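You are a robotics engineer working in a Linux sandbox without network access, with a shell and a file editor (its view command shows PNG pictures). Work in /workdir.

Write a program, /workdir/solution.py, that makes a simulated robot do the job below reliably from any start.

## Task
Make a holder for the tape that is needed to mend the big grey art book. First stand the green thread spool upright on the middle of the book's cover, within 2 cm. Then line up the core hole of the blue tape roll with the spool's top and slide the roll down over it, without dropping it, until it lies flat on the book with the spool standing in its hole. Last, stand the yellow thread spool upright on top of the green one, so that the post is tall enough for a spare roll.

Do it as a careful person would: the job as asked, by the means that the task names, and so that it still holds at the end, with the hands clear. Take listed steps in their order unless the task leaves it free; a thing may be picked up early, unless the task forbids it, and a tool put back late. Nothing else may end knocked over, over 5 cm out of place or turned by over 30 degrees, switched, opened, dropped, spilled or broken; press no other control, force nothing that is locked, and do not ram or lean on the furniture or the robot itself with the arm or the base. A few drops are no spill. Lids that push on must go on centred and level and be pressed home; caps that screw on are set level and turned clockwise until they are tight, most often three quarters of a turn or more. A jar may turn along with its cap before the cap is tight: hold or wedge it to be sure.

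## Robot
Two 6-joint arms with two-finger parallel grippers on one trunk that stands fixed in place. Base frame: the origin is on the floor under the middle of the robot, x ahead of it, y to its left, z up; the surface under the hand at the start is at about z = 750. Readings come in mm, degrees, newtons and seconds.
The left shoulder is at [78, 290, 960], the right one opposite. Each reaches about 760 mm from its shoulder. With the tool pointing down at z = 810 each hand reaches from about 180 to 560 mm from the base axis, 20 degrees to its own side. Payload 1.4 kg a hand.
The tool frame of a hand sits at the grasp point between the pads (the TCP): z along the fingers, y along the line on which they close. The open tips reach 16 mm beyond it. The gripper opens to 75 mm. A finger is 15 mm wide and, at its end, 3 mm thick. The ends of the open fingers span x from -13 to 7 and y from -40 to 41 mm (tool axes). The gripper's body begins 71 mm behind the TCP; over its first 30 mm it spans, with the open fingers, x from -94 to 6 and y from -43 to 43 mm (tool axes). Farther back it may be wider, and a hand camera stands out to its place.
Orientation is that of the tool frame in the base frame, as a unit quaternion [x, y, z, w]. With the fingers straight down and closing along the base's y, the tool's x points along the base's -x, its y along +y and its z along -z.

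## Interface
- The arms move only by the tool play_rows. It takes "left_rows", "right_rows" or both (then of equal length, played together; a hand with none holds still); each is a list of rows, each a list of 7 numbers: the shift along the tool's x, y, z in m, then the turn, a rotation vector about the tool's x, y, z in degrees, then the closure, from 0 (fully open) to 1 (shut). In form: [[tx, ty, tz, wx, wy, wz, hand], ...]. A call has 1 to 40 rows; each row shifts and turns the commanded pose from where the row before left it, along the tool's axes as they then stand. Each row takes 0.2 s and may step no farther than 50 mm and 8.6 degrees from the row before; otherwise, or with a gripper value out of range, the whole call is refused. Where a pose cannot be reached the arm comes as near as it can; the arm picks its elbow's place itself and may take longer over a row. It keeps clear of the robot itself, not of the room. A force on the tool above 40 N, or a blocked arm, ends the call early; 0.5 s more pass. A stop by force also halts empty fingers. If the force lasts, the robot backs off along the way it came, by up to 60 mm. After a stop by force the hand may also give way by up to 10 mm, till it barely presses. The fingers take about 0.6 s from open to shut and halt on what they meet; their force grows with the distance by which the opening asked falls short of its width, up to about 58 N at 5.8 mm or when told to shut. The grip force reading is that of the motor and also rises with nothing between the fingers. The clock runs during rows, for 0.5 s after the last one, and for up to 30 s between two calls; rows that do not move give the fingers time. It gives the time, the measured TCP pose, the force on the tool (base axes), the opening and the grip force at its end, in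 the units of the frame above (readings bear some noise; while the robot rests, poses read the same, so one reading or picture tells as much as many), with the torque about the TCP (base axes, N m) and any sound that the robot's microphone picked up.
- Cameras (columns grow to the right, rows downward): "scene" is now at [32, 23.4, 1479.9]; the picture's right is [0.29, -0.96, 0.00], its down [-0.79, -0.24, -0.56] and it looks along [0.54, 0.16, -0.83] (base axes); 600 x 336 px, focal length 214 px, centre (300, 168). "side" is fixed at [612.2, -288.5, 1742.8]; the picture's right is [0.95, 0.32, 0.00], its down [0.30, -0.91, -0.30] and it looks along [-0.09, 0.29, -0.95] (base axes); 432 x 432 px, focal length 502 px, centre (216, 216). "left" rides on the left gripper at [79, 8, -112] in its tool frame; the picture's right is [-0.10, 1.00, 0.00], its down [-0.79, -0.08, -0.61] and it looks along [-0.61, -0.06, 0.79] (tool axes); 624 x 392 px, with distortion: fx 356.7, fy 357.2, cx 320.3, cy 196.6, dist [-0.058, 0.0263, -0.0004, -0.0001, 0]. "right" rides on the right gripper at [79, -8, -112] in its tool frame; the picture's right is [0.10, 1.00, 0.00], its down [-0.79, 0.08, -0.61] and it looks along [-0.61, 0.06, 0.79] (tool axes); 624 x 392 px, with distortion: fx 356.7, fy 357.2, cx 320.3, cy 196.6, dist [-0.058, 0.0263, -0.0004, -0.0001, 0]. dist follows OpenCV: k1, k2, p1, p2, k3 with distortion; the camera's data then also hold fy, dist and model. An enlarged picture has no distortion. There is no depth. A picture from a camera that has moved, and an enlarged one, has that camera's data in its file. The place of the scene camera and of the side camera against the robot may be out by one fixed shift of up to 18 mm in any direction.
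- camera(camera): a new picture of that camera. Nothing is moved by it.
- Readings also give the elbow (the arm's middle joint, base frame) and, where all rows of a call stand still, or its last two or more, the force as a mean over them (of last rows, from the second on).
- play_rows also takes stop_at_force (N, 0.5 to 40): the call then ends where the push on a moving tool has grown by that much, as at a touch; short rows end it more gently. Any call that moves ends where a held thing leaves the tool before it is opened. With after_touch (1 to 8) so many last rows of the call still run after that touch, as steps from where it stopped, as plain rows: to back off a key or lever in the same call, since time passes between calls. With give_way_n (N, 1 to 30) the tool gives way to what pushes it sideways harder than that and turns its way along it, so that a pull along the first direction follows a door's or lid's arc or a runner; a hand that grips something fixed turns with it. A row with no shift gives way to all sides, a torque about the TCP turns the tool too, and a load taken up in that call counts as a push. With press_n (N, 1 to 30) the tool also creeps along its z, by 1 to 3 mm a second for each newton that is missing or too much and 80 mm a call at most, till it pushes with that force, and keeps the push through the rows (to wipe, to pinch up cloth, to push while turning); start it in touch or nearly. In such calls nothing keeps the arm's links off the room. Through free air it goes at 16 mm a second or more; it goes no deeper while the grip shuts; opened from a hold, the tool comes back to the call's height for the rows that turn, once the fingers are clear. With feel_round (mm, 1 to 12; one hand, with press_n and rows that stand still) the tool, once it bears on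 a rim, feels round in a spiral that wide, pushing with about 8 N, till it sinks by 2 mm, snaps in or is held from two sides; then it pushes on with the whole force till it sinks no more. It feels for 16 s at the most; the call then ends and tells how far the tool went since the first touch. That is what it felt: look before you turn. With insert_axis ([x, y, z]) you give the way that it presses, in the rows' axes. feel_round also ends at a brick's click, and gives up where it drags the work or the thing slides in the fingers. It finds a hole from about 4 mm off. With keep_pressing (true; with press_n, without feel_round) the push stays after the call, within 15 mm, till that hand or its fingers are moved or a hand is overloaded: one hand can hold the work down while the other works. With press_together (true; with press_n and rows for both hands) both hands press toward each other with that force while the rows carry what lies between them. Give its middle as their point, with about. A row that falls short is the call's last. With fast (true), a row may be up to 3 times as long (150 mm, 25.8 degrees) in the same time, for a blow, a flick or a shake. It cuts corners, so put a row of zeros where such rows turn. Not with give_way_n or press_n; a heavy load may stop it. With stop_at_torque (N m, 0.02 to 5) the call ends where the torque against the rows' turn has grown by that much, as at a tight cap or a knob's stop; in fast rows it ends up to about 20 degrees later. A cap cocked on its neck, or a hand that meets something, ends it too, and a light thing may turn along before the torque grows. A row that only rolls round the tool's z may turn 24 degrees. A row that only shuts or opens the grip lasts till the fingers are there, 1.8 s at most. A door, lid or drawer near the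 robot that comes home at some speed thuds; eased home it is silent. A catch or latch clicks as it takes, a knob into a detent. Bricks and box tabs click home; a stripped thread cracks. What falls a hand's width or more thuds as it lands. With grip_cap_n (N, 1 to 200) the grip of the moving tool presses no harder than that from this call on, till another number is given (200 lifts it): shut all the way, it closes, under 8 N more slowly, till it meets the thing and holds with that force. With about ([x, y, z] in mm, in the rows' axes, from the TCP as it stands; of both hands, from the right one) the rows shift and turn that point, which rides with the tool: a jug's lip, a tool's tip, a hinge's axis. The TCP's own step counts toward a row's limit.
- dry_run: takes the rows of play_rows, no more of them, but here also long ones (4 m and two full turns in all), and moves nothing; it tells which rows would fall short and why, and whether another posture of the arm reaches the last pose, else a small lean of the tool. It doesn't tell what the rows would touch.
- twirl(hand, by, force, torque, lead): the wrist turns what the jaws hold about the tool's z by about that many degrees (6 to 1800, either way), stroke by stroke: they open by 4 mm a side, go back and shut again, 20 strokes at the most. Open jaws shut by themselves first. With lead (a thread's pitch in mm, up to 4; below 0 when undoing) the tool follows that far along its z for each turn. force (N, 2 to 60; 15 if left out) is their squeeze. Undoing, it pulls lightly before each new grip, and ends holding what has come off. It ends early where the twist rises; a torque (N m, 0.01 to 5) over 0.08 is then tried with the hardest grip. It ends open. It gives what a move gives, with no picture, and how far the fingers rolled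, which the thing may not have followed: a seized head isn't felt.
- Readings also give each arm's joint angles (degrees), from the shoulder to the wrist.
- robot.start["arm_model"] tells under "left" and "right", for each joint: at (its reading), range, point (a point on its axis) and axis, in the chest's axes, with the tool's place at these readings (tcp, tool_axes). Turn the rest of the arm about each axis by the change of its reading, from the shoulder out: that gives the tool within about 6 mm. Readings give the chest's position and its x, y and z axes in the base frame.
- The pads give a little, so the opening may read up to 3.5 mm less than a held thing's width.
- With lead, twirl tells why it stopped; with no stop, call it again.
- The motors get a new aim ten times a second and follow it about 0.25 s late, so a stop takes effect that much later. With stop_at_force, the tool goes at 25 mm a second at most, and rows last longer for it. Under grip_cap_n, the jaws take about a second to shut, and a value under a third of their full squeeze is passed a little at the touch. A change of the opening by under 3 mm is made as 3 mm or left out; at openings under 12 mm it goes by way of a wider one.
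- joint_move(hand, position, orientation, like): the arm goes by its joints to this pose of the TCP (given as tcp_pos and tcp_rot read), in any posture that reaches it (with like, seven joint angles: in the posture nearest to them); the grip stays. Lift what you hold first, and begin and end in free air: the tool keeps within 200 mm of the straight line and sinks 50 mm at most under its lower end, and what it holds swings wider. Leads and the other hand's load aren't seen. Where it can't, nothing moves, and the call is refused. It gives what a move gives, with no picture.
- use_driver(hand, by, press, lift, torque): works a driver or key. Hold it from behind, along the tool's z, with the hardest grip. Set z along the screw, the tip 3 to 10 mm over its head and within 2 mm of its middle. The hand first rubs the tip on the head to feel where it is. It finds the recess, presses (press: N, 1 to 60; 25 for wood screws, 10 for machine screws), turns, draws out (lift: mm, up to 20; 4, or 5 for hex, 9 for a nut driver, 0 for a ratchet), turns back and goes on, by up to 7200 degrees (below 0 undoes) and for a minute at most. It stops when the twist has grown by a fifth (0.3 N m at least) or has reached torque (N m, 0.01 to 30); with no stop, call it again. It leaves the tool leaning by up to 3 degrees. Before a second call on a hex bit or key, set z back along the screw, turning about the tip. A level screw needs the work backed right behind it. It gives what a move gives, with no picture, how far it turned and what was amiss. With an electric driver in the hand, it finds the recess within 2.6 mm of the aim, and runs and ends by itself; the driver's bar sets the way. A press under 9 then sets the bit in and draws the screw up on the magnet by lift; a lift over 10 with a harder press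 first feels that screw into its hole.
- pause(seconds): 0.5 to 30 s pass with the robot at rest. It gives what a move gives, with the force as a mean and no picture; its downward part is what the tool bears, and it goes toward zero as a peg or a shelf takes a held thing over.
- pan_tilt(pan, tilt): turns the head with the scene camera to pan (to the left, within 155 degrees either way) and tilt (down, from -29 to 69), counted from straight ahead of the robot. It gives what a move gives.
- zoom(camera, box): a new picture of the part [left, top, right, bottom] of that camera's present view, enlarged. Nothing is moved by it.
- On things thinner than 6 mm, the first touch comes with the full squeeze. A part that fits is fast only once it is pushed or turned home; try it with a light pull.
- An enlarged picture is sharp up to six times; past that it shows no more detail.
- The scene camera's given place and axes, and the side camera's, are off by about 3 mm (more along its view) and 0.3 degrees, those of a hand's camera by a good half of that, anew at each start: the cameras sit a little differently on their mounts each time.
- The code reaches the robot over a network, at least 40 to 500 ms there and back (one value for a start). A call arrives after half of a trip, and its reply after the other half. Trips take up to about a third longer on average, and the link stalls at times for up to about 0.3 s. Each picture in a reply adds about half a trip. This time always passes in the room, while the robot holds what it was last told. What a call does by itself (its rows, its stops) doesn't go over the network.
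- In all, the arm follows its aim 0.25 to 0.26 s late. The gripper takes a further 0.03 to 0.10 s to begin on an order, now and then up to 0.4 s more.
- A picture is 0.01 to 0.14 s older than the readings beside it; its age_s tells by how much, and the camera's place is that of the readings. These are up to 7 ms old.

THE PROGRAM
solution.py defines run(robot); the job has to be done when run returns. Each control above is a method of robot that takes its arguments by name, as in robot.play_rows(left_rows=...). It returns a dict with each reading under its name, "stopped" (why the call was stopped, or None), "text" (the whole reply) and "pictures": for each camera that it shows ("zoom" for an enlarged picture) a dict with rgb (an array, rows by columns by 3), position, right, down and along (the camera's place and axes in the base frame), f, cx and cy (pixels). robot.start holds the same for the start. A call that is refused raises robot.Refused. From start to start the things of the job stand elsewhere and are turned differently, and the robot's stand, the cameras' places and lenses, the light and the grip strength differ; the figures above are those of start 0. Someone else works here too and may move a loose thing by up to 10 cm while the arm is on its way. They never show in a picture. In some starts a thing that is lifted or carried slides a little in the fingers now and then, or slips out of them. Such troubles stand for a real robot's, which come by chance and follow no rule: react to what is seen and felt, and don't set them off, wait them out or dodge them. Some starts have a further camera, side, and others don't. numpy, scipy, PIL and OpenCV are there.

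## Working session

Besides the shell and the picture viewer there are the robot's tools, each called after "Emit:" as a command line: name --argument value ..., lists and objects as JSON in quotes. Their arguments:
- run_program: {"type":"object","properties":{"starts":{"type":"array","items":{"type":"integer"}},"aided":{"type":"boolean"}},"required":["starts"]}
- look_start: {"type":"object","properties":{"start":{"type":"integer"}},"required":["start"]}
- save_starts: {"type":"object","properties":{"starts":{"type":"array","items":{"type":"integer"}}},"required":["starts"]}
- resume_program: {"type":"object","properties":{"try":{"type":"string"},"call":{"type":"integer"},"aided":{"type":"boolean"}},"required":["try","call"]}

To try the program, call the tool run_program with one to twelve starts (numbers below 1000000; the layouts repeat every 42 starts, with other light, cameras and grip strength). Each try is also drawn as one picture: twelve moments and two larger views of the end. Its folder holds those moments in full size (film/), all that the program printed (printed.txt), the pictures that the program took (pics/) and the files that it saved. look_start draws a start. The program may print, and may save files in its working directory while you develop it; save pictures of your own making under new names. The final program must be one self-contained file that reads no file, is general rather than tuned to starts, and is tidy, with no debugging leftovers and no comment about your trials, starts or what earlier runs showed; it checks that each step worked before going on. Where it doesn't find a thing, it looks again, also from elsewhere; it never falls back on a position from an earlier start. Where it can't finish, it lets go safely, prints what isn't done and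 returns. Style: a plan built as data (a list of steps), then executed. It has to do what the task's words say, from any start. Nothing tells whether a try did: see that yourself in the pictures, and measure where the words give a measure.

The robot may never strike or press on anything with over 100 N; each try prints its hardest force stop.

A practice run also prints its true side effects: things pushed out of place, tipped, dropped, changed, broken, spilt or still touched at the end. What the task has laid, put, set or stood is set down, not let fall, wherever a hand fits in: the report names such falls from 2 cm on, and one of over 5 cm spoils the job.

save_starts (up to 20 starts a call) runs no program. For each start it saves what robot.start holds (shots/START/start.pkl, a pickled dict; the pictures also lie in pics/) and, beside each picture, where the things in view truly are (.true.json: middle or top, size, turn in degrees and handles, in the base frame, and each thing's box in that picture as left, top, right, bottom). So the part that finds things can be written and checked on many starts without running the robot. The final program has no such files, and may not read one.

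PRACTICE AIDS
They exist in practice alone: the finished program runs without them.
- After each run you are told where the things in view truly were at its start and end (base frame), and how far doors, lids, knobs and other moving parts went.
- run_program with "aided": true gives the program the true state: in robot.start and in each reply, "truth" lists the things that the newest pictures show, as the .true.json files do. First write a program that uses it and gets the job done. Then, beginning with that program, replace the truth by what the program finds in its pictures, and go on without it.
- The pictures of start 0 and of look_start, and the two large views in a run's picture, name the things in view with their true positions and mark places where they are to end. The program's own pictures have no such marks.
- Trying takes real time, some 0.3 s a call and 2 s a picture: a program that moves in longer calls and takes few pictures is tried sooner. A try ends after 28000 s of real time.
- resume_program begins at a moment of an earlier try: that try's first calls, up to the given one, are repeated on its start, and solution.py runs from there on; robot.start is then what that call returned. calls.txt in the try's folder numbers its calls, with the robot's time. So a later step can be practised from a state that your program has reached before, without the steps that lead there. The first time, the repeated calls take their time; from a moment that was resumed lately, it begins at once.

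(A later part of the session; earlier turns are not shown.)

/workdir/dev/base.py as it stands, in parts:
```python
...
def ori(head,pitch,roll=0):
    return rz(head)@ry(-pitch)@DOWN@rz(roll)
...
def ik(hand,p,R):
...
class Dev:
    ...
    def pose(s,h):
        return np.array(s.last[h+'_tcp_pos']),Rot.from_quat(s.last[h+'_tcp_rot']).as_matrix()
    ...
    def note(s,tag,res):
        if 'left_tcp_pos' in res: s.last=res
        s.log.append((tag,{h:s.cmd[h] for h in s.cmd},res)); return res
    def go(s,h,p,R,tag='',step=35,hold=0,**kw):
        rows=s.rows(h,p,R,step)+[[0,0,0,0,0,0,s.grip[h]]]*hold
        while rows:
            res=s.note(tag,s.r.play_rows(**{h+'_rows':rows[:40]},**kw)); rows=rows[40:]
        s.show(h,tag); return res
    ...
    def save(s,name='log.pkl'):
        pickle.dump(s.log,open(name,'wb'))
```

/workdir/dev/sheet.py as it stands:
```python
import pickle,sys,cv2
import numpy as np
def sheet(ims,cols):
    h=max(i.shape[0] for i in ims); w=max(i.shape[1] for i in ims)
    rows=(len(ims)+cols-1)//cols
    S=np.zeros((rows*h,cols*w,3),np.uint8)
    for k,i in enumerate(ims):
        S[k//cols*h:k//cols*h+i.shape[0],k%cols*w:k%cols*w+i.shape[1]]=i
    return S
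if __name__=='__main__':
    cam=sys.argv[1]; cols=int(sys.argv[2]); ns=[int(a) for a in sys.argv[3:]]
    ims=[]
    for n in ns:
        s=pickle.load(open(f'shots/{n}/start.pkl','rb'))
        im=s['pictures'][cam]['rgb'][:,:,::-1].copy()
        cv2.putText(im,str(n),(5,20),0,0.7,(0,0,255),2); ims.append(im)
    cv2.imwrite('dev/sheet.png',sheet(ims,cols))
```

```bash
cd /workdir/runs/004_start0 && ls . pics | head -60 && grep -v -E '^(left|right)_|^chest|^head' printed.txt | cut -c1-400 | head -80
```

```text
.:
calls.txt
film
film.png
log.pkl
pics
printed.txt
solution.py

pics:
000_left.json
000_left.png
000_right.json
000_right.png
000_scene.json
000_scene.png
000_side.json
000_side.png
009_scene.json
009_scene.png
010_zoom.json
010_zoom.png
011_zoom.json
011_zoom.png
015_right.json
015_right.png
018_right.json
018_right.png
022_right.json
022_right.png
026_right.json
026_right.png
029_right.json
029_right.png
033_right.json
033_right.png
036_right.json
036_right.png
040_right.json
040_right.png
zero right cmd [ 350.3 -180.7  960.6] err [0.1 0.1 0. ] rot [0. 0. 0.] F [0.6, -0.5, 0.8] w 75.1 0.0 stop None
clock: 0.8
right joints allow a turn about the tool's z of: [100.0, -140.0]
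dict_keys(['stopped', 'text', 'clock', 'left_tcp_pos', 'left_tcp_rot', 'left_force', 'left_mean force', 'left_ft_torque', 'left_grip_width', 'left_finger_force', 'left_joint angles', 'left_elbow', 'right_tcp_pos', 'right_tcp_rot', 'right_force', 'right_mean force', 'right_ft_torque', 'right_grip_width', 'right_finger_force', 'right_joint angles', 'right_elbow', "right joints allow a turn about the
zero2 right cmd [ 350.3 -180.7  960.6] err [0.1 0.1 0. ] rot [0. 0. 0.] F [0.8, -0.4, -0.4] w 75.1 0.0 stop None
park right cmd [ 200. -500. 1020.] err [1.1 0.9 0.8] rot [-0.2  0.2 -0.3] F [-3.1, 4.6, -4.3] w 75.1 0.1 stop None
park left cmd [ 200.  500. 1020.] err [-1.8  1.4 -0.9] rot [0.4 0.2 0.1] F [-3.7, -5.6, -4.3] w 75.1 0.0 stop None
zero3 right cmd [ 200. -500. 1020.] err [1.1 0.6 0.9] rot [-0.2  0.1 -0.3] F [-2.8, 2.9, -2.6] w 75.1 0.0 stop None
zero4 right cmd [ 200. -500. 1020.] err [1.1 0.6 1. ] rot [-0.2  0.1 -0.3] F [-1.5, 2.1, -2.3] w 75.1 0.1 stop None
clock: 10.7
taken 6.724581003189087
2.40 times; it has an f, cx and cy of its own 7.205820083618164 (336, 600, 3)
5.60 times; it has an f, cx and cy of its own 7.666623830795288 (336, 600, 3)
m0 right cmd [ 400. -200.  950.] err [ 1.2 -0.4 -0.4] rot [ 0.4 -0.5 -0.7] F [-9.2, -4.0, -3.4] w 75.1 0.1 stop None
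(array([16.78810207, 28.53899927, 75.57675869, 75.88424204,  0.        ,
       -3.21189793]), np.float64(442.9589281552833)) [16.5, 28.2, 0.0, 76.2, 75.1, 89.7, -2.8]
again right cmd [ 400. -200.  950.] err [ 1.9  0.6 -1.1] rot [ 0.3 -0.3 -0.5] F [-3.8, -1.6, -2.5] w 75.1 0.1 stop None
m1 right cmd [ 450. -100.  900.] err [-2.8 -2.3  1.4] rot [ 0.   0.3 -0.3] F [-3.2, -1.8, 1.8] w 75.1 0.0 stop None
(array([27.24032625, 39.6303546 , 68.44553154, 61.93547745,  0.47903263,
       -2.71781145]), np.float64(458.58008068389597)) [27.0, 38.8, 0.0, 69.5, 61.9, 89.4, -2.5]
again right cmd [ 450. -100.  900.] err [-2.7 -2.3  1.6] rot [ 0.1  0.2 -0.3] F [-4.1, -2.6, -1.1] w 75.1 0.2 stop None
m2 right cmd [500. -50. 900.] err [-1.8 -2.7  1.7] rot [0.2 0.  0.1] F [-10.3, -5.9, -1.8] w 75.1 0.0 stop None
(array([29.59184139, 46.97230389, 56.61360395, 56.4145594 ,  0.13959742,
       -0.38354439]), np.float64(480.5586328870419)) [29.4, 45.9, 0.0, 58.1, 55.9, 89.6, -0.6]
again right cmd [500. -50. 900.] err [-1.7 -2.6  1.9] rot [0.2 0.  0.1] F [-5.9, -3.5, -0.9] w 75.1 0.1 stop None
m3 right cmd [ 560. -200.  900.] err [-1.5  1.5 -8. ] rot [-0.3  1.1  0.4] F [9.5, 1.9, 0.3] w 75.1 0.1 stop None
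(array([11.43731484, 37.01110254, 76.02551077, 36.97119331, -0.71860088,
        1.24481644]), np.float64(441.9179557597723)) [11.6, 38.2, 0.0, 75.6, 37.4, 90.7, 1.0]
again right cmd [ 560. -200.  900.] err [-1.4  0.1 -8.3] rot [-0.4  1.1  0.3] F [4.5, 0.7, 0.2] w 75.1 0.1 stop None
m4 right cmd [ 640. -210.  880.] err [-4.6  1.7 -2. ] rot [ 0.1  0.8 -0.1] F [-6.1, -0.5, 0.3] w 75.1 0.0 stop None
(array([ 8.61597891, 44.49266346, 74.73384634, 15.78184902,  0.97860311,
       -0.97874588]), np.float64(444.89587749307316)) [8.8, 44.2, 0.0, 75.4, 16.2, 89.2, -0.5]
again right cmd [ 640. -210.  880.] err [-4.5  1.6 -1.7] rot [ 0.   0.8 -0.3] F [-5.2, -0.5, -0.4] w 75.1 0.1 stop None
m5 right cmd [ 690. -210.  900.] err [-1.4  3.2  5. ] rot [ 0.3 -0.5  0. ] F [-12.4, -1.8, -1.5] w 75.1 0.2 stop None
(array([ 7.78432305, 52.82324726, 58.07047721, 19.12737726,  1.69713217,
       -1.4246264 ]), np.float64(478.1243090654512)) [8.1, 51.9, 0.0, 58.8, 18.7, 88.4, -1.1]
again right cmd [ 690. -210.  900.] err [-0.8  1.5  5.2] rot [ 0.3 -0.5 -0.1] F [-7.5, -0.6, -1.3] w 75.1 0.1 stop None
m6 right cmd [ 560. -200.  900.] err [ 2.  -2.5 -7.5] rot [ 0.   0.2 -0. ] F [3.6, 0.4, -0.3] w 75.1 0.0 stop None
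(array([11.43731484, 37.01110254, 76.02551077, 36.97119331, -0.71860088,
        1.24481644]), np.float64(441.9179557597723)) [11.1, 37.9, 0.0, 76.3, 36.0, 90.5, 1.0]
again right cmd [ 560. -200.  900.] err [ 0.8 -2.3 -7.9] rot [ 0.   0.4 -0. ] F [2.6, 0.0, -0.6] w 75.1 0.2 stop None
m7 right cmd [ 400. -200.  950.] err [ 2.   1.6 -4.8] rot [ 0.1  0.2 -0.4] F [8.3, 2.1, 1.9] w 75.1 0.0 stop None
(array([16.78810207, 28.53899927, 75.57675869, 75.88424204,  0.        ,
       -3.21189793]), np.float64(442.9589281552833)) [16.9, 29.3, 0.0, 75.5, 75.4, 89.9, -2.8]
again right cmd [ 400. -200.  950.] err [ 1.7  1.6 -4.9] rot [ 0.1  0.4 -0.4] F [4.8, 1.6, 1.0] w 75.1 0.1 stop None
dx right cmd [ 402. -200.  950.] err [-0.3  0.4 -5.1] rot [-0.1  0.5 -0.3] F [-1.9, -1.1, -1.7] w 75.1 0.0 stop None
dx right cmd [ 404. -200.  950.] err [-0.2  1.1 -2.9] rot [ 0.1 -0.1 -0.3] F [-4.1, -0.9, -1.2] w 75.1 0.1 stop None
dx right cmd [ 406. -200.  950.] err [-0.3  1.1  0. ] rot [ 0.2 -0.4 -0.3] F [-7.1, -2.3, -1.9] w 75.1 0.0 stop None
dx right cmd [ 408. -200.  950.] err [-0.6  1.3  0.8] rot [ 0.2 -0.4 -0.2] F [-5.2, -0.2, -1.9] w 75.1 0.0 stop None
dx right cmd [ 410. -200.  950.] err [-0.4  1.1 -0.3] rot [ 0.2 -0.4 -0.1] F [-5.9, -0.9, -1.1] w 75.1 0.0 stop None
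dx right cmd [ 412. -200.  950.] err [-1.3  1.5  0.6] rot [ 0.2 -0.4 -0.1] F [-9.1, -1.6, -3.2] w 75.1 0.1 stop None
-dx right cmd [ 410. -200.  950.] err [1.2 1.6 1. ] rot [ 0.2 -0.7 -0.1] F [2.7, 0.9, 1.2] w 75.1 0.0 stop None
-dx right cmd [ 408. -200.  950.] err [ 0.7  0.8 -1. ] rot [ 0.1  0.  -0.1] F [2.7, 0.7, 1.2] w 75.1 0.0 stop None
-dx right cmd [ 406. -200.  950.] err [ 0.6  0.4 -3.2] rot [-0.1  0.6 -0.1] F [4.0, 0.8, 1.6] w 75.1 0.1 stop None
-dx right cmd [ 404. -200.  950.] err [ 0.   0.  -4.8] rot [-0.1  0.8  0. ] F [0.1, 0.8, -1.6] w 75.1 0.1 stop None
-dx right cmd [ 402. -200.  950.] err [ 0.9  0.2 -3.7] rot [-0.1  0.6  0. ] F [5.7, 2.0, 0.9] w 75.1 0.0 stop None
-dx right cmd [ 400. -200.  950.] err [ 0.1  0.1 -4.2] rot [-0.1  0.7  0. ] F [9.7, 2.3, 2.2] w 75.1 0.0 stop None
dz right cmd [ 400. -200.  952.] err [ 0.  -0.4 -5.7] rot [-0.1  0.7  0. ] F [3.4, 1.4, -0.7] w 75.1 0.1 stop None
dz right cmd [ 400. -200.  954.] err [-0.6 -0.6 -6.1] rot [-0.1  0.8  0.1] F [-1.1, -0.6, -2.1] w 75.1 0.2 stop None
dz right cmd [ 400. -200.  956.] err [-0.8 -0.8 -7. ] rot [-0.3  0.9  0.1] F [2.5, 0.1, -1.2] w 75.1 0.0 stop None
dz right cmd [ 400. -200.  958.] err [-1.4 -1.1 -8.2] rot [-0.3  1.   0. ] F [0.8, -0.7, -3.1] w 75.1 0.0 stop None
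dz right cmd [ 400. -200.  960.] err [-0.8  0.2 -7.7] rot [-0.1  0.8  0. ] F [0.4, 0.4, -1.4] w 75.1 0.0 stop None
dz right cmd [ 400. -200.  962.] err [-0.3  0.  -6.8] rot [-0.1  0.7  0. ] F [-1.4, -0.5, -2.0] w 75.1 0.2 stop None
-dz right cmd [ 400. -200.  960.] err [ 0.1 -0.1 -4.8] rot [-0.1  0.6  0. ] F [3.4, 1.3, 0.6] w 75.1 0.0 stop None
-dz right cmd [ 400. -200.  958.] err [ 0.1 -0.3 -4.2] rot [-0.1  0.6  0. ] F [3.4, 1.5, 2.6] w 75.1 0.0 stop None
-dz right cmd [ 400. -200.  956.] err [ 0.3 -0.1 -3.2] rot [-0.1  0.5  0. ] F [4.9, 1.3, 2.0] w 75.1 0.0 stop None
-dz right cmd [ 400. -200.  954.] err [ 0.3  0.1 -3.3] rot [-0.1  0.5  0. ] F [4.8, 0.5, 0.4] w 75.1 0.0 stop None
-dz right cmd [ 400. -200.  952.] err [-1.1 -0.3 -4.1] rot [-0.1  0.7  0. ] F [3.7, 1.2, 0.9] w 75.1 0.0 stop None
-dz right cmd [ 400. -200.  950.] err [-1.1 -0.6 -4.2] rot [-0.1  0.7  0. ] F [5.5, 1.1, 1.1] w 75.1 0.0 stop None
jm right cmd [ 400. -200.  950.] err [-1.3 -0.8 -4.3] rot [-0.3  0.8  0. ] F [-0.9, -0.2, -0.8] w 75.1 0.1 stop None
clock: 62.9
{'stopped': None, 'text': 'right hand would fall short: row 2 (row 2: joint 4 at its end (1 is at the shoulder); short by 182.0 mm and 0.0 degrees; no clear posture reaches the last pose from here)', 'right hand would fall short': 'row 2 (row 2: joint 4 at its end (1 is at the shoulder); short by 182.0 mm and 0.0 degrees; no clear posture reaches the last pose from here)', 'truth': [{'name': 'thre
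46.95280432701111
```

```bash
cd /workdir && cat > dev/cs.py <<'E'
import sys,cv2,os
sys.path.insert(0,'/workdir/dev')
from sheet import sheet
cols=int(sys.argv[1]); sc=float(sys.argv[2]); ims=[]
for f in sys.argv[3:]:
    im=cv2.imread(f); im=cv2.resize(im,None,fx=sc,fy=sc,interpolation=cv2.INTER_AREA if sc<1 else cv2.INTER_CUBIC)
    cv2.putText(im,os.path.basename(f)[:-4],(5,18),0,0.55,(0,0,255),2); ims.append(im)
cv2.imwrite('/workdir/dev/sheet.png',sheet(ims,cols))
E
cd runs/004_start0/pics && python3 ../../../dev/cs.py 3 1 009_scene.png 010_zoom.png 011_zoom.png 015_right.png 018_right.png 022_right.png 026_right.png 029_right.png 033_right.png; cat 011_zoom.json; cat ../calls.txt | head -5
```

```text
{"position": [40.0, 0.1, 1485.1], "right": [0.0016, -1.0, 0.0], "down": [-0.7891, -0.0013, -0.6143], "along": [0.6143, 0.001, -0.7891], "f": 1198.6, "cx": 188.0, "cy": 44.8, "age_s": 0.046}1 0.8 s play_rows
2 1.7 s play_rows
3 4.6 s play_rows
4 7.6 s play_rows
5 8.5 s play_rows
```

View /workdir/dev/sheet.png

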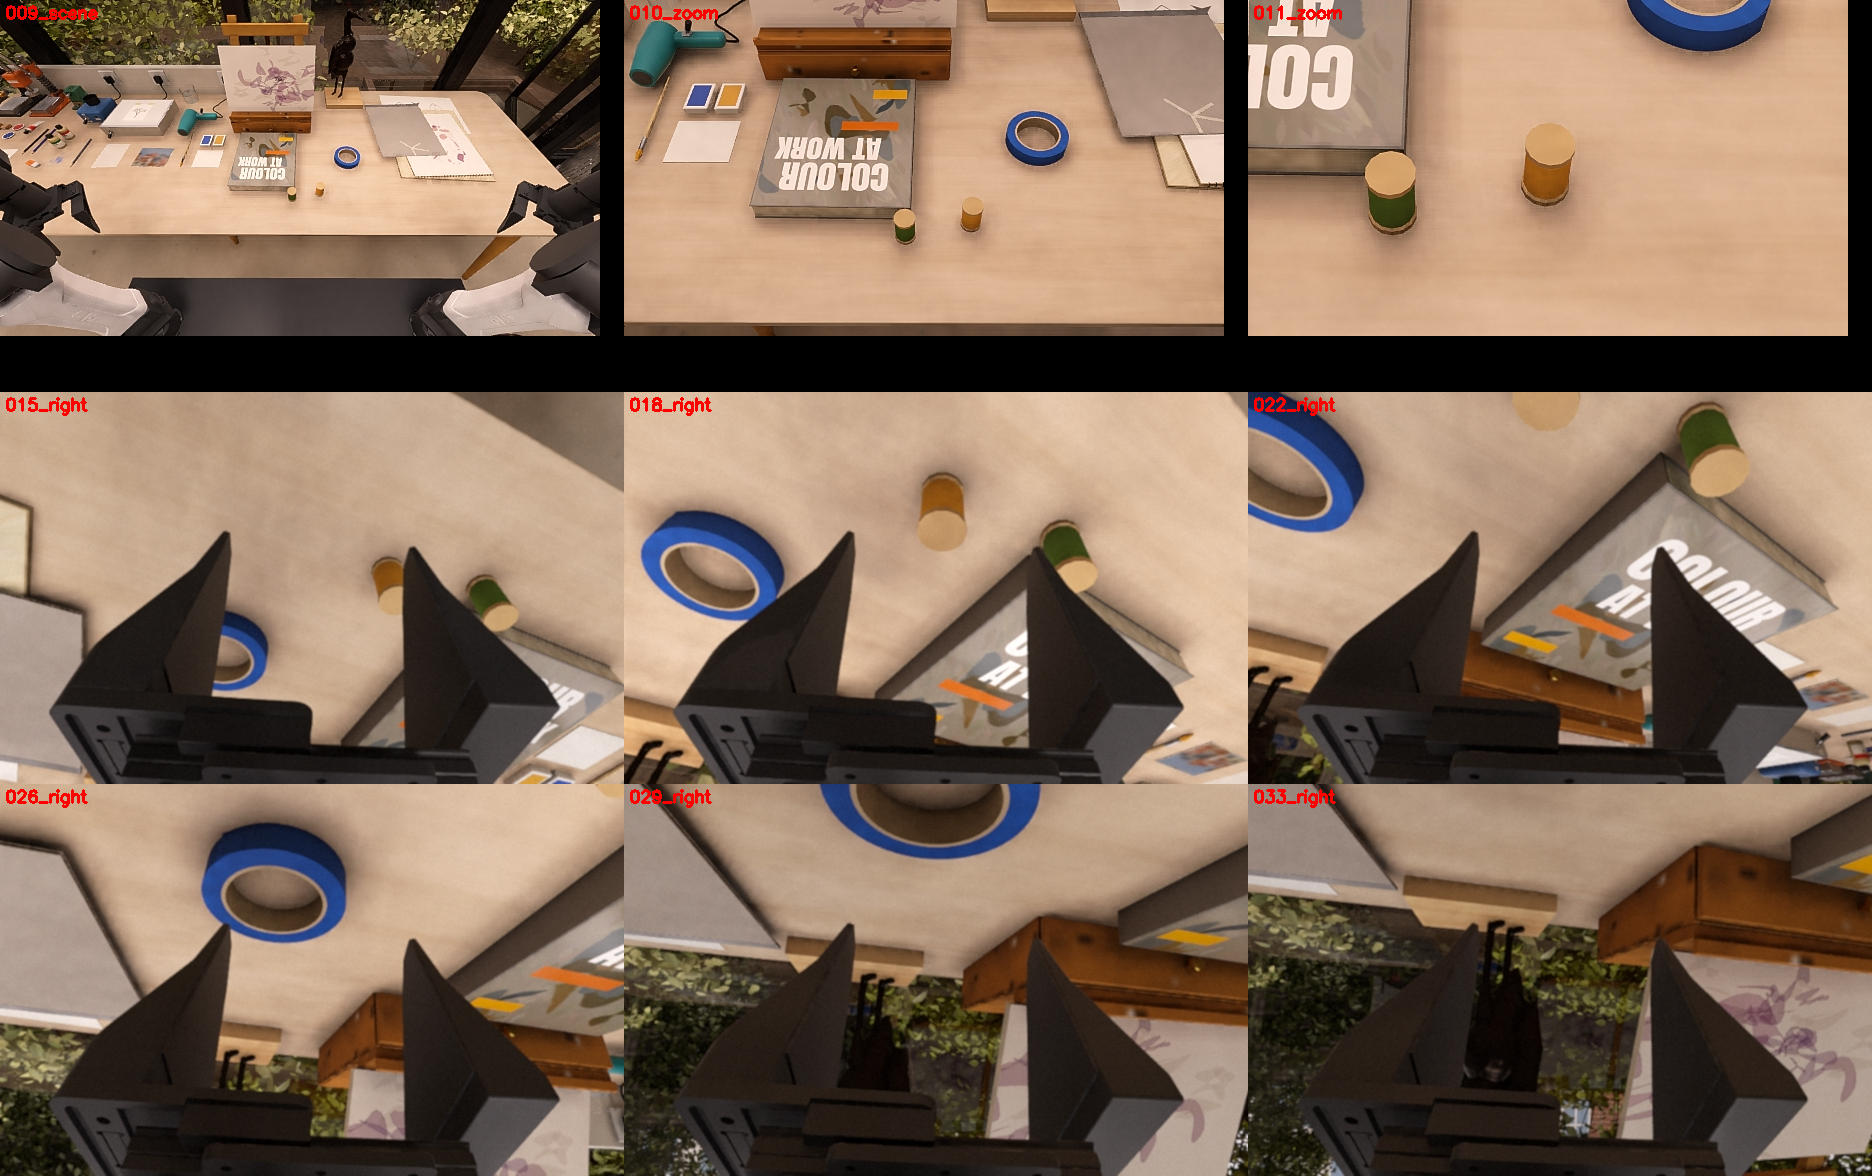

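```bash
cd /workdir && cat >> dev/base.py <<'E'
def proj(c,P):
    d=np.asarray(P,float)-c['position']
    x,y,z=d@c['right'],d@c['down'],d@c['along']; x=x/z;y=y/z
    if 'dist' in c:
        k1,k2,p1,p2,k3=c['dist']; r=x*x+y*y; g=1+k1*r+k2*r*r+k3*r**3
        x,y=x*g+2*p1*x*y+p2*(r+2*x*x),y*g+p1*(r+2*y*y)+2*p2*x*y
    return np.stack([c['cx']+c['f']*x,c['cy']+c.get('fy',c['f'])*y],-1)
E
cat > dev/exp2.py <<'E'
def run(robot):
    d=Dev(robot)
    d.go('left',[200,500,1020],ori(40,0),'park')
    d.note('pt',robot.pan_tilt(pan=0,tilt=45))
    c=d.note('scene',robot.camera(camera='scene'))['pictures']['scene']
    def snap(tag,off,w):
        p,R=d.pose('right'); u,v=proj(c,p+R@off)
        d.note(tag,robot.zoom(camera='scene',box=[int(u-w),int(v-w*.56),int(u+w),int(v+w*.56)]))
    d.go('right',[450,-200,1080],ori(20,60),'a')
    d.go('right',[560,-100,1130],ori(10,125),'a')
    snap('front',[0,0,-60],130); snap('frontz',[0,0,-25],55)
    d.grip['right']=0.75; d.go('right',*d.cmd['right'],hold=3); snap('front18',[0,0,-60],130); snap('frontz',[0,0,-25],55)
    d.grip['right']=0
    d.go('right',[560,-100,1130],ori(10,125,90),'a')
    snap('side',[0,0,-90],130); snap('sidez',[0,0,-25],55); snap('cam',[79,0,-112],55)
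    d.go('right',[560,-100,1130],ori(10,125,0),'a')
    d.go('right',[560,-100,1130],ori(10,125,-90),'a')
    snap('side',[0,0,-90],130);  snap('cam',[79,0,-112],55)
    d.go('right',[560,-100,1130],ori(10,125,0),'a')
    d.go('right',[450,-200,1080],ori(20,60),'a')
    d.go('right',[450,-200,950],ori(20,20),'a')
    for k,(p,hd,pt) in enumerate([([430,-110,830],28,10),([560,-215,830],10,30),([590,-215,810],10,42)]):
        d.go('right',p,ori(hd,pt),'m%d'%k)
        d.note('cam',robot.camera(camera='right'))
        if k==0:
            u,v=proj(d.last['pictures']['right'],[488,-85,777])
            d.note('z',robot.zoom(camera='right',box=[int(u-110),int(v-70),int(u+110),int(v+70)]))
        d.go('right',np.array(p)+[0,0,60],ori(hd,pt),'up')
    d.save()
E
cat dev/base.py dev/exp2.py > solution.py
```

```text
(no output)
```

Emit:
run_program --starts '[0]' --aided true

```text
start 0: the program crashed; ended at 30 s after 23 calls; force stops 0; side effects: none; picture: runs/005_start0/film.png
truly, at the start (base frame, mm): thread spool middle [465.0, 22.0, 777.0], turned -91.0 degrees; art book middle [647.0, 142.0, 768.0], turned 89.0 degrees; masking tape middle [664.0, -215.0, 762.0], turned -40.0 degrees; thread spool middle [488.0, -85.0, 777.0], turned 61.0 degrees
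truly, at the end (base frame, mm): thread spool middle [465.0, 22.0, 777.0], turned -91.0 degrees; art book middle [647.0, 142.0, 768.0], turned 89.0 degrees; masking tape middle [664.0, -215.0, 762.0], turned -40.0 degrees; thread spool middle [488.0, -85.0, 777.0], turned 61.0 degrees
park left cmd [ 200.  500. 1020.] err [-2.9  0.4 -1. ] rot [0.2 0.1 0.2] F [-3.2, -4.7, -5.2] w 75.1 0.1 stop None
a right cmd [ 450. -200. 1080.] err [ 0.9  1.2 -3.8] rot [-0.1  0.6 -0.4] F [4.4, 1.2, 3.2] w 75.1 0.2 stop None
a right cmd [ 560. -100. 1130.] err [-4.7 -6.5 -0.7] rot [-0.7  3.1  0.4] F [-3.5, -2.6, 1.4] w 75.1 0.1 stop None
 right cmd [ 560. -100. 1130.] err [-4.5 -6.7 -0.2] rot [-0.7  3.1  0.4] F [-3.6, -1.2, 1.2] w 18.6 0.0 stop None
a right cmd [ 560. -100. 1130.] err [-5.2 -3.2  6.1] rot [-43.5  -4.9 -28.3] F [-0.4, 0.2, 0.5] w 75.1 0.1 stop None
a right cmd [ 560. -100. 1130.] err [-4.4 -6.6  1.5] rot [-43.8  -4.1 -27.7] F [-3.9, -3.2, -0.6] w 75.1 0.1 stop None
a right cmd [ 560. -100. 1130.] err [-3.7 -7.   3.6] rot [22.1  8.2 15.7] F [-3.0, -3.9, 0.9] w 75.1 0.0 stop None
a right cmd [ 560. -100. 1130.] err [-0.9 -2.3 -0.4] rot [21.4  8.6 15.2] F [0.0, -0.1, -1.1] w 75.1 0.1 stop None
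a right cmd [ 450. -200. 1080.] err [ 15.3  -8.4 -22.9] rot [21.8  8.3 15.3] F [-5.1, 2.8, -2.3] w 75.1 0.1 stop None
a right cmd [ 450. -200.  950.] err [-8.6 36.5 -9.3] rot [22.   7.7 15.4] F [-2.7, -0.8, -0.8] w 75.1 0.0 stop None
m0 right cmd [ 430. -110.  830.] err [-51.9  64.9  38.3] rot [22.2  7.8 16. ] F [0.4, -0.7, 2.7] w 75.1 0.0 stop None
Traceback (most recent call last):
  File "solution.py", line 84, in run
    u,v=proj(d.last['pictures']['right'],[488,-85,777])
             ~~~~~~~~~~~~~~~~~~^^^^^^^^^
KeyError: 'right'
```

```bash
cd /workdir/runs/005_start0/pics && ls | grep png | tr '\n' ' ' && python3 ../../../dev/cs.py 3 1 0*_zoom.png; python3 - <<'E'
import sys; sys.path.insert(0,'/workdir/dev')
from base import *
for r in (0,90,-90): print(ik('right',np.array([560,-100,1130.]),ori(10,125,r)))
E
```

```text
000_left.png 000_right.png 000_scene.png 000_side.png 003_scene.png 007_zoom.png 008_zoom.png 010_zoom.png 011_zoom.png 013_zoom.png 015_zoom.png 016_zoom.png 020_zoom.png 021_zoom.png 027_right.png (array([ 26.77255389,  26.06682356, 120.15462448, -92.40017864,
       -13.67329633,  -9.80796596]), np.float64(309.4157101669114))
(array([ 19.6088112 ,  33.90629292, 117.85523871, -97.14279563,
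        -7.8588525 ,  84.45374348]), np.float64(317.6380795345595))
(array([  31.53189871,   37.96687918,  110.71885818,  -95.65592646,
        -17.49631751, -102.75162589]), np.float64(342.33098438091605))
```

View /workdir/dev/sheet.png

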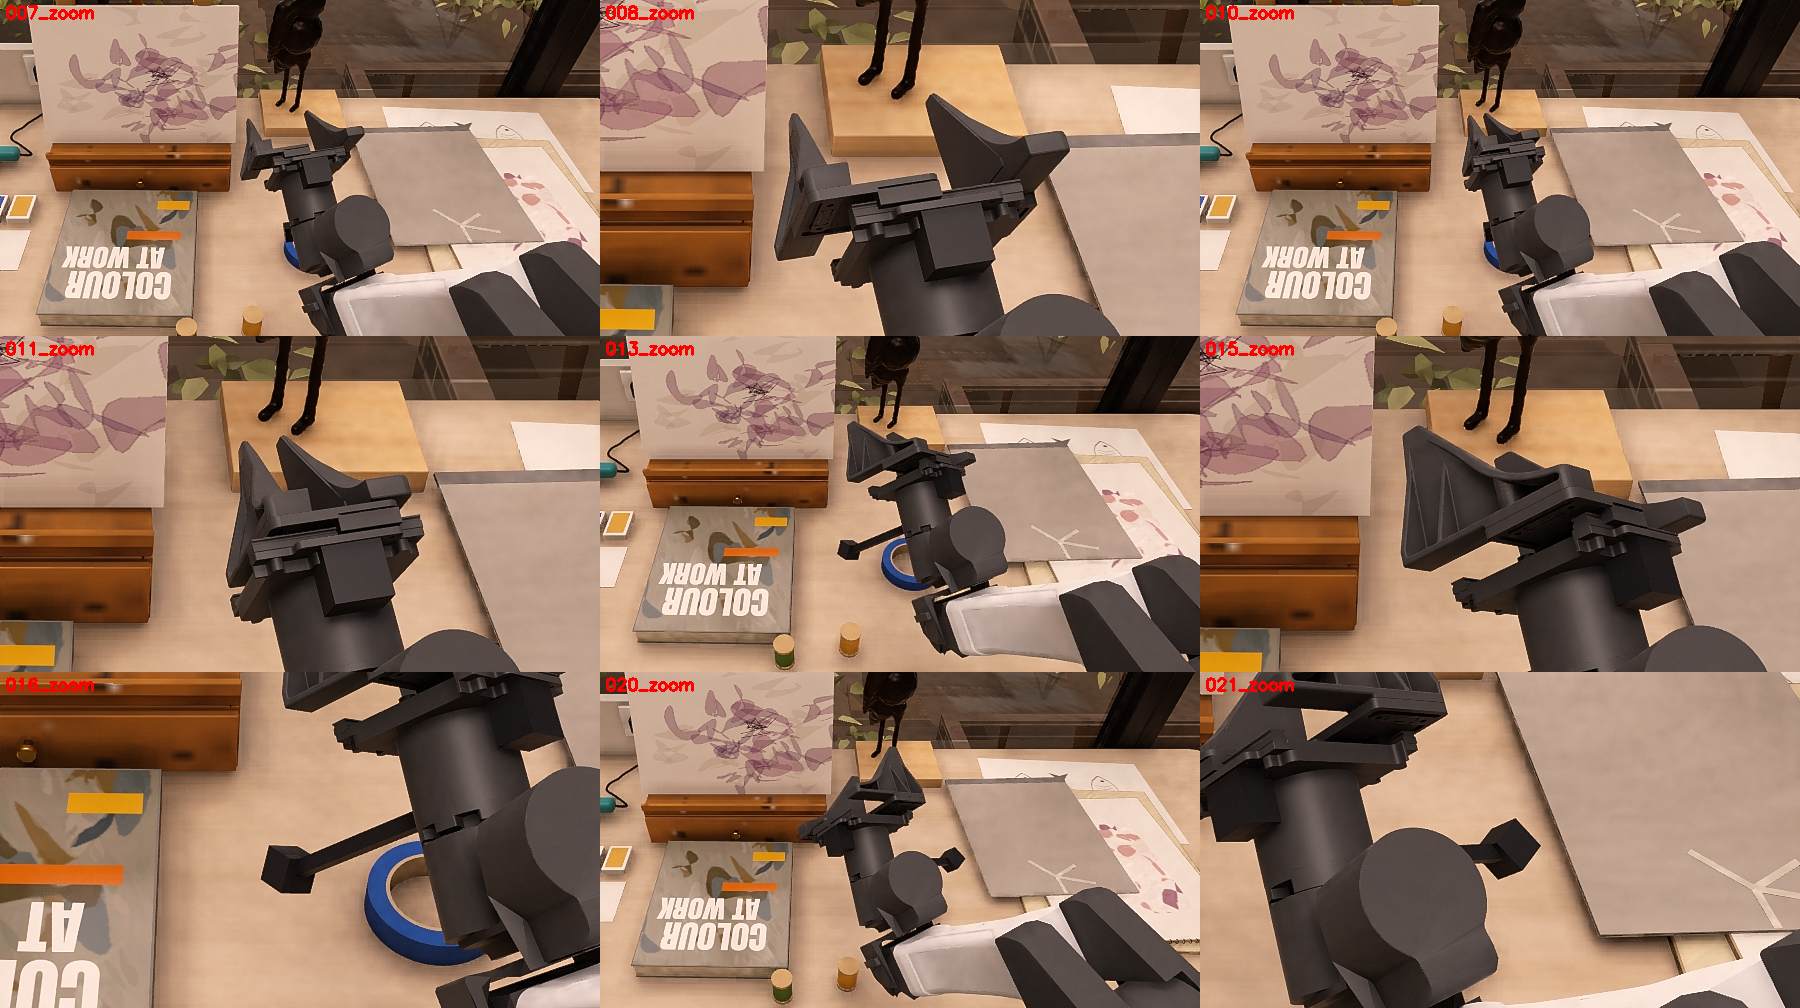

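```bash
cd /workdir && cat > dev/exp2.py <<'E'
def run(robot):
  try:
    d=Dev(robot)
    d.go('left',[200,500,1020],ori(40,0),'park')
    d.note('pt',robot.pan_tilt(pan=0,tilt=45))
    c=d.note('scene',robot.camera(camera='scene'))['pictures']['scene']
    def snap(tag,off,w):
        p,R=d.pose('right'); u,v=proj(c,p+R@off)
        d.note(tag,robot.zoom(camera='scene',box=[int(u-w),int(v-w*.56),int(u+w),int(v+w*.56)]))
    d.go('right',[450,-100,1050],ori(60,50),'a')
    d.go('right',[480,0,1080],ori(90,90,-45),'a'); print(ik('right',*d.cmd['right']))
    snap('A',[0,0,-70],110); snap('Az',[0,0,-25],55); snap('cam',[79,0,-112],55)
    d.go('right',[480,0,1080],ori(90,90,45),'a'); print(ik('right',*d.cmd['right']))
    snap('B',[0,0,-70],110); snap('Bz',[0,0,-25],55); snap('cam',[79,0,-112],55)
    d.go('right',[450,-100,1050],ori(60,50),'a')
    d.go('right',[450,-200,950],ori(20,20),'a')
    for k,(p,hd,pt) in enumerate([([440,-110,820],28,10),([560,-215,830],10,30),([590,-215,810],10,42)]):
        d.go('right',np.array(p)+[0,0,60],ori(hd,pt),'up')
        d.go('right',p,ori(hd,pt),'m%d'%k)
        r=d.note('cam',robot.camera(camera='right'))
        if k==0:
            u,v=proj(r['pictures']['right'],[488,-85,777])
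            d.note('z',robot.zoom(camera='right',box=[int(u-110),int(v-70),int(u+110),int(v+70)]))
        d.go('right',np.array(p)+[0,0,60],ori(hd,pt),'up')
    r=d.go('right',[900,-215,900],ori(10,42),'far'); print(r['text'])
    r=d.go('right',*d.cmd['right'],'zero')
    r=d.go('right',[800,-215,900],ori(10,42),'back')
  finally:
    d.save()
E
python3 - <<'E'
import sys; sys.path.insert(0,'/workdir/dev')
from base import *
for r in (45,-45): print(ik('right',np.array([480,0,1080.]),ori(90,90,r)))
print(ik('right',np.array([450,-100,1050.]),ori(60,50)))
E
cat dev/base.py dev/exp2.py > solution.py
```

```text
(array([ 16.47364624,  30.98280623,  90.14010176, -31.12290798,
        73.52635376,  45.        ]), np.float64(405.8081740922062))
(array([ 18.93350471,  18.84253862, 107.97611057, -36.81864919,
        71.06649529, -45.        ]), np.float64(351.47426800306704))
(array([ 18.51452853,   8.44470426,  89.70274265,  40.09500357,
        30.49418465, -29.61389698]), np.float64(407.02235154748104))
```

Emit:
run_program --starts '[0]' --aided true

```text
start 0: the program ran to its end; ended at 36 s after 30 calls; force stops 0; side effects: none; picture: runs/006_start0/film.png
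truly, at the start (base frame, mm): thread spool middle [465.0, 22.0, 777.0], turned -91.0 degrees; art book middle [647.0, 142.0, 768.0], turned 89.0 degrees; masking tape middle [664.0, -215.0, 762.0], turned -40.0 degrees; thread spool middle [488.0, -85.0, 777.0], turned 61.0 degrees
truly, at the end (base frame, mm): thread spool middle [465.0, 22.0, 777.0], turned -91.0 degrees; art book middle [647.0, 142.0, 768.0], turned 89.0 degrees; masking tape middle [664.0, -215.0, 762.0], turned -40.0 degrees; thread spool middle [545.0, -76.0, 777.0], turned 71.0 degrees; drawing folder middle [855.0, -510.0, 766.0], turned -178.0 degrees
truly, parts that move: table easel drawer slides from 0 (shut) to 150 (open) mm: 0 at the start, 0 to 0 on the way, 0 at the end
.6] rot [ 0.2  0.7 -0.1] F [7.7, 1.2, 3.5] w 75.1 0.0 stop None
a right cmd [ 450. -200.  950.] err [-1.   1.4  1.3] rot [-0.  -0.5  0.7] F [-2.9, -0.2, -1.2] w 75.1 0.1 stop None
up right cmd [ 440. -110.  880.] err [1.8 0.5 3. ] rot [ 0.5 -0.5  0.1] F [-6.3, -3.0, -1.0] w 75.1 0.2 stop None
m0 right cmd [ 440. -110.  820.] err [3.7 2.  8.2] rot [ 0.6 -0.6  0.1] F [2.0, 0.5, 1.8] w 75.1 0.1 stop None
up right cmd [ 440. -110.  880.] err [-1.6 -0.1 -5.5] rot [-0.2  0.7  0.1] F [4.9, 1.6, -1.5] w 75.1 0.0 stop None
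up right cmd [ 560. -215.  890.] err [-1.3 -1.7  3.2] rot [-0.3 -0.3  0.1] F [-9.5, -2.0, -0.4] w 75.1 0.0 stop None
m1 right cmd [ 560. -215.  830.] err [ 2.2 -2.3  6.6] rot [-0.1 -0.7  0. ] F [0.3, 0.7, 3.1] w 75.1 0.0 stop None
up right cmd [ 560. -215.  890.] err [-1.3 -1.5 -9.7] rot [-0.4  0.9  0.1] F [3.5, -0.3, -2.9] w 75.1 0.0 stop None
up right cmd [ 590. -215.  870.] err [ 0.1 -0.1 -5.9] rot [-0.3  1.  -0.1] F [5.1, 1.1, -0.2] w 75.1 0.1 stop None
m2 right cmd [ 590. -215.  810.] err [5.  1.1 5.7] rot [-0.1 -0.5 -0.2] F [1.7, 0.3, 2.6] w 75.1 0.0 stop None
up right cmd [ 590. -215.  870.] err [-2.2 -0.6 -9.8] rot [-0.3  1.  -0.1] F [-1.5, 1.6, -3.0] w 75.1 0.1 stop None
far right cmd [ 900. -215.  900.] err [-195.7   -1.2  -10. ] rot [ 0.1 -1.5 -0.2] F [-12.3, -1.4, -0.9] w 75.1 0.1 stop None
clock: 34.0
left_tcp_pos: [198.2, 500.9, 1019.6]
left_tcp_rot: [-0.341, 0.94, 0.003, 0.001]
left_force: [-0.9, -2.4, -1.1]
left_ft_torque: [0.05, 0.02, 0.03]
left_grip_width: 75.1
left_finger_force: 0.0
left_joint angles: [-53.0, 3.4, 0.0, 92.0, 84.3, 90.2, -13.1]
left_elbow: [82.1, 329.1, 1223.8]
right_tcp_pos: [704.3, -216.2, 890.0]
right_tcp_rot: [-0.08, 0.925, 0.03, 0.369]
right_force: [-12.3, -1.4, -0.9]
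right_ft_torque: [0.02, -0.13, -0.06]
right_grip_width: 75.1
right_finger_force: 0.1
right_joint angles: [7.1, 69.7, 0.0, 24.2, 42.6, 88.4, -2.1]
right_elbow: [325.9, -267.1, 1052.0]
right hand out of reach, approached as far as the arm can: row 4 (row 4: the arm is stretched; short by 29.0 mm and 0.0 degrees)
right joints allow a turn about the tool's z of: [120.0, -110.0]
chest position: [-0.0, 0.1, 960.0]
chest axes: [[1.0, 0.0, 0.0], [0.0, 1.0, 0.0], [0.0, 0.0, 1.0]]
head pan, tilt: [0.1, 45.0]
zero right cmd [ 900. -215.  900.] err [-194.2   -1.1   -4.1] rot [ 0.2 -2.2 -0.3] F [-11.1, -2.1, 1.1] w 75.1 0.1 stop None
back right cmd [ 800. -215.  900.] err [-199.9   -3.3  -29.3] rot [-0.4  1.8  0.1] F [10.5, 1.1, -1.8] w 75.1 0.0 stop None
```

```bash
cd /workdir/runs/006_start0 && python3 - <<'E'
import sys; sys.path.insert(0,'/workdir/dev')
from base import *
from sheet import sheet
import cv2
log=pickle.load(open('log.pkl','rb'))
ims=[];pose=None
for tag,cmd,r in log:
    if 'right_tcp_pos' in r: pose=(np.array(r['right_tcp_pos']),Rot.from_quat(r['right_tcp_rot']).as_matrix())
    if 'truth' in r and r['pictures']: print(tag,[t['centre'] for t in r['truth'] if 'spool' in t['name']])
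    for k,c in r['pictures'].items():
        if tag=='scene': continue
        im=c['rgb'][:,:,::-1].copy()
        if tag[0] in 'AB' or (tag=='cam' and k=='zoom'):
            p,R=pose
            ax=0 if len(ims)<3 else 1
            for a in range(-100,101,20):
                for z in range(-200,21,20):
                    for ax in ([1] if len(ims)<3 else [0]):
                        o=np.zeros(3); o[ax]=a; o[2]=z
                        u,v=proj(c,p+R@o); cv2.circle(im,(int(u),int(v)),2 if (a or z) else 4,(0,0,255) if a and z else (0,255,0),-1)
        ims.append(im)
cv2.imwrite('/workdir/dev/sheet.png',sheet(ims,3))
E
```

```text
scene [[465.0, 22.0, 777.0], [488.0, -85.0, 777.0]]
A [[465.0, 22.0, 777.0], [488.0, -85.0, 777.0]]
Az [[465.0, 22.0, 777.0], [488.0, -85.0, 777.0]]
cam [[465.0, 22.0, 777.0], [488.0, -85.0, 777.0]]
B [[465.0, 22.0, 777.0], [488.0, -85.0, 777.0]]
Bz [[465.0, 22.0, 777.0], [488.0, -85.0, 777.0]]
cam [[465.0, 22.0, 777.0], [488.0, -85.0, 777.0]]
cam [[465.0, 22.0, 777.0], [545.0, -76.0, 777.0]]
z [[465.0, 22.0, 777.0], [545.0, -76.0, 777.0]]
cam [[465.0, 22.0, 777.0], [545.0, -76.0, 777.0]]
cam [[465.0, 22.0, 777.0], [545.0, -76.0, 777.0]]
```

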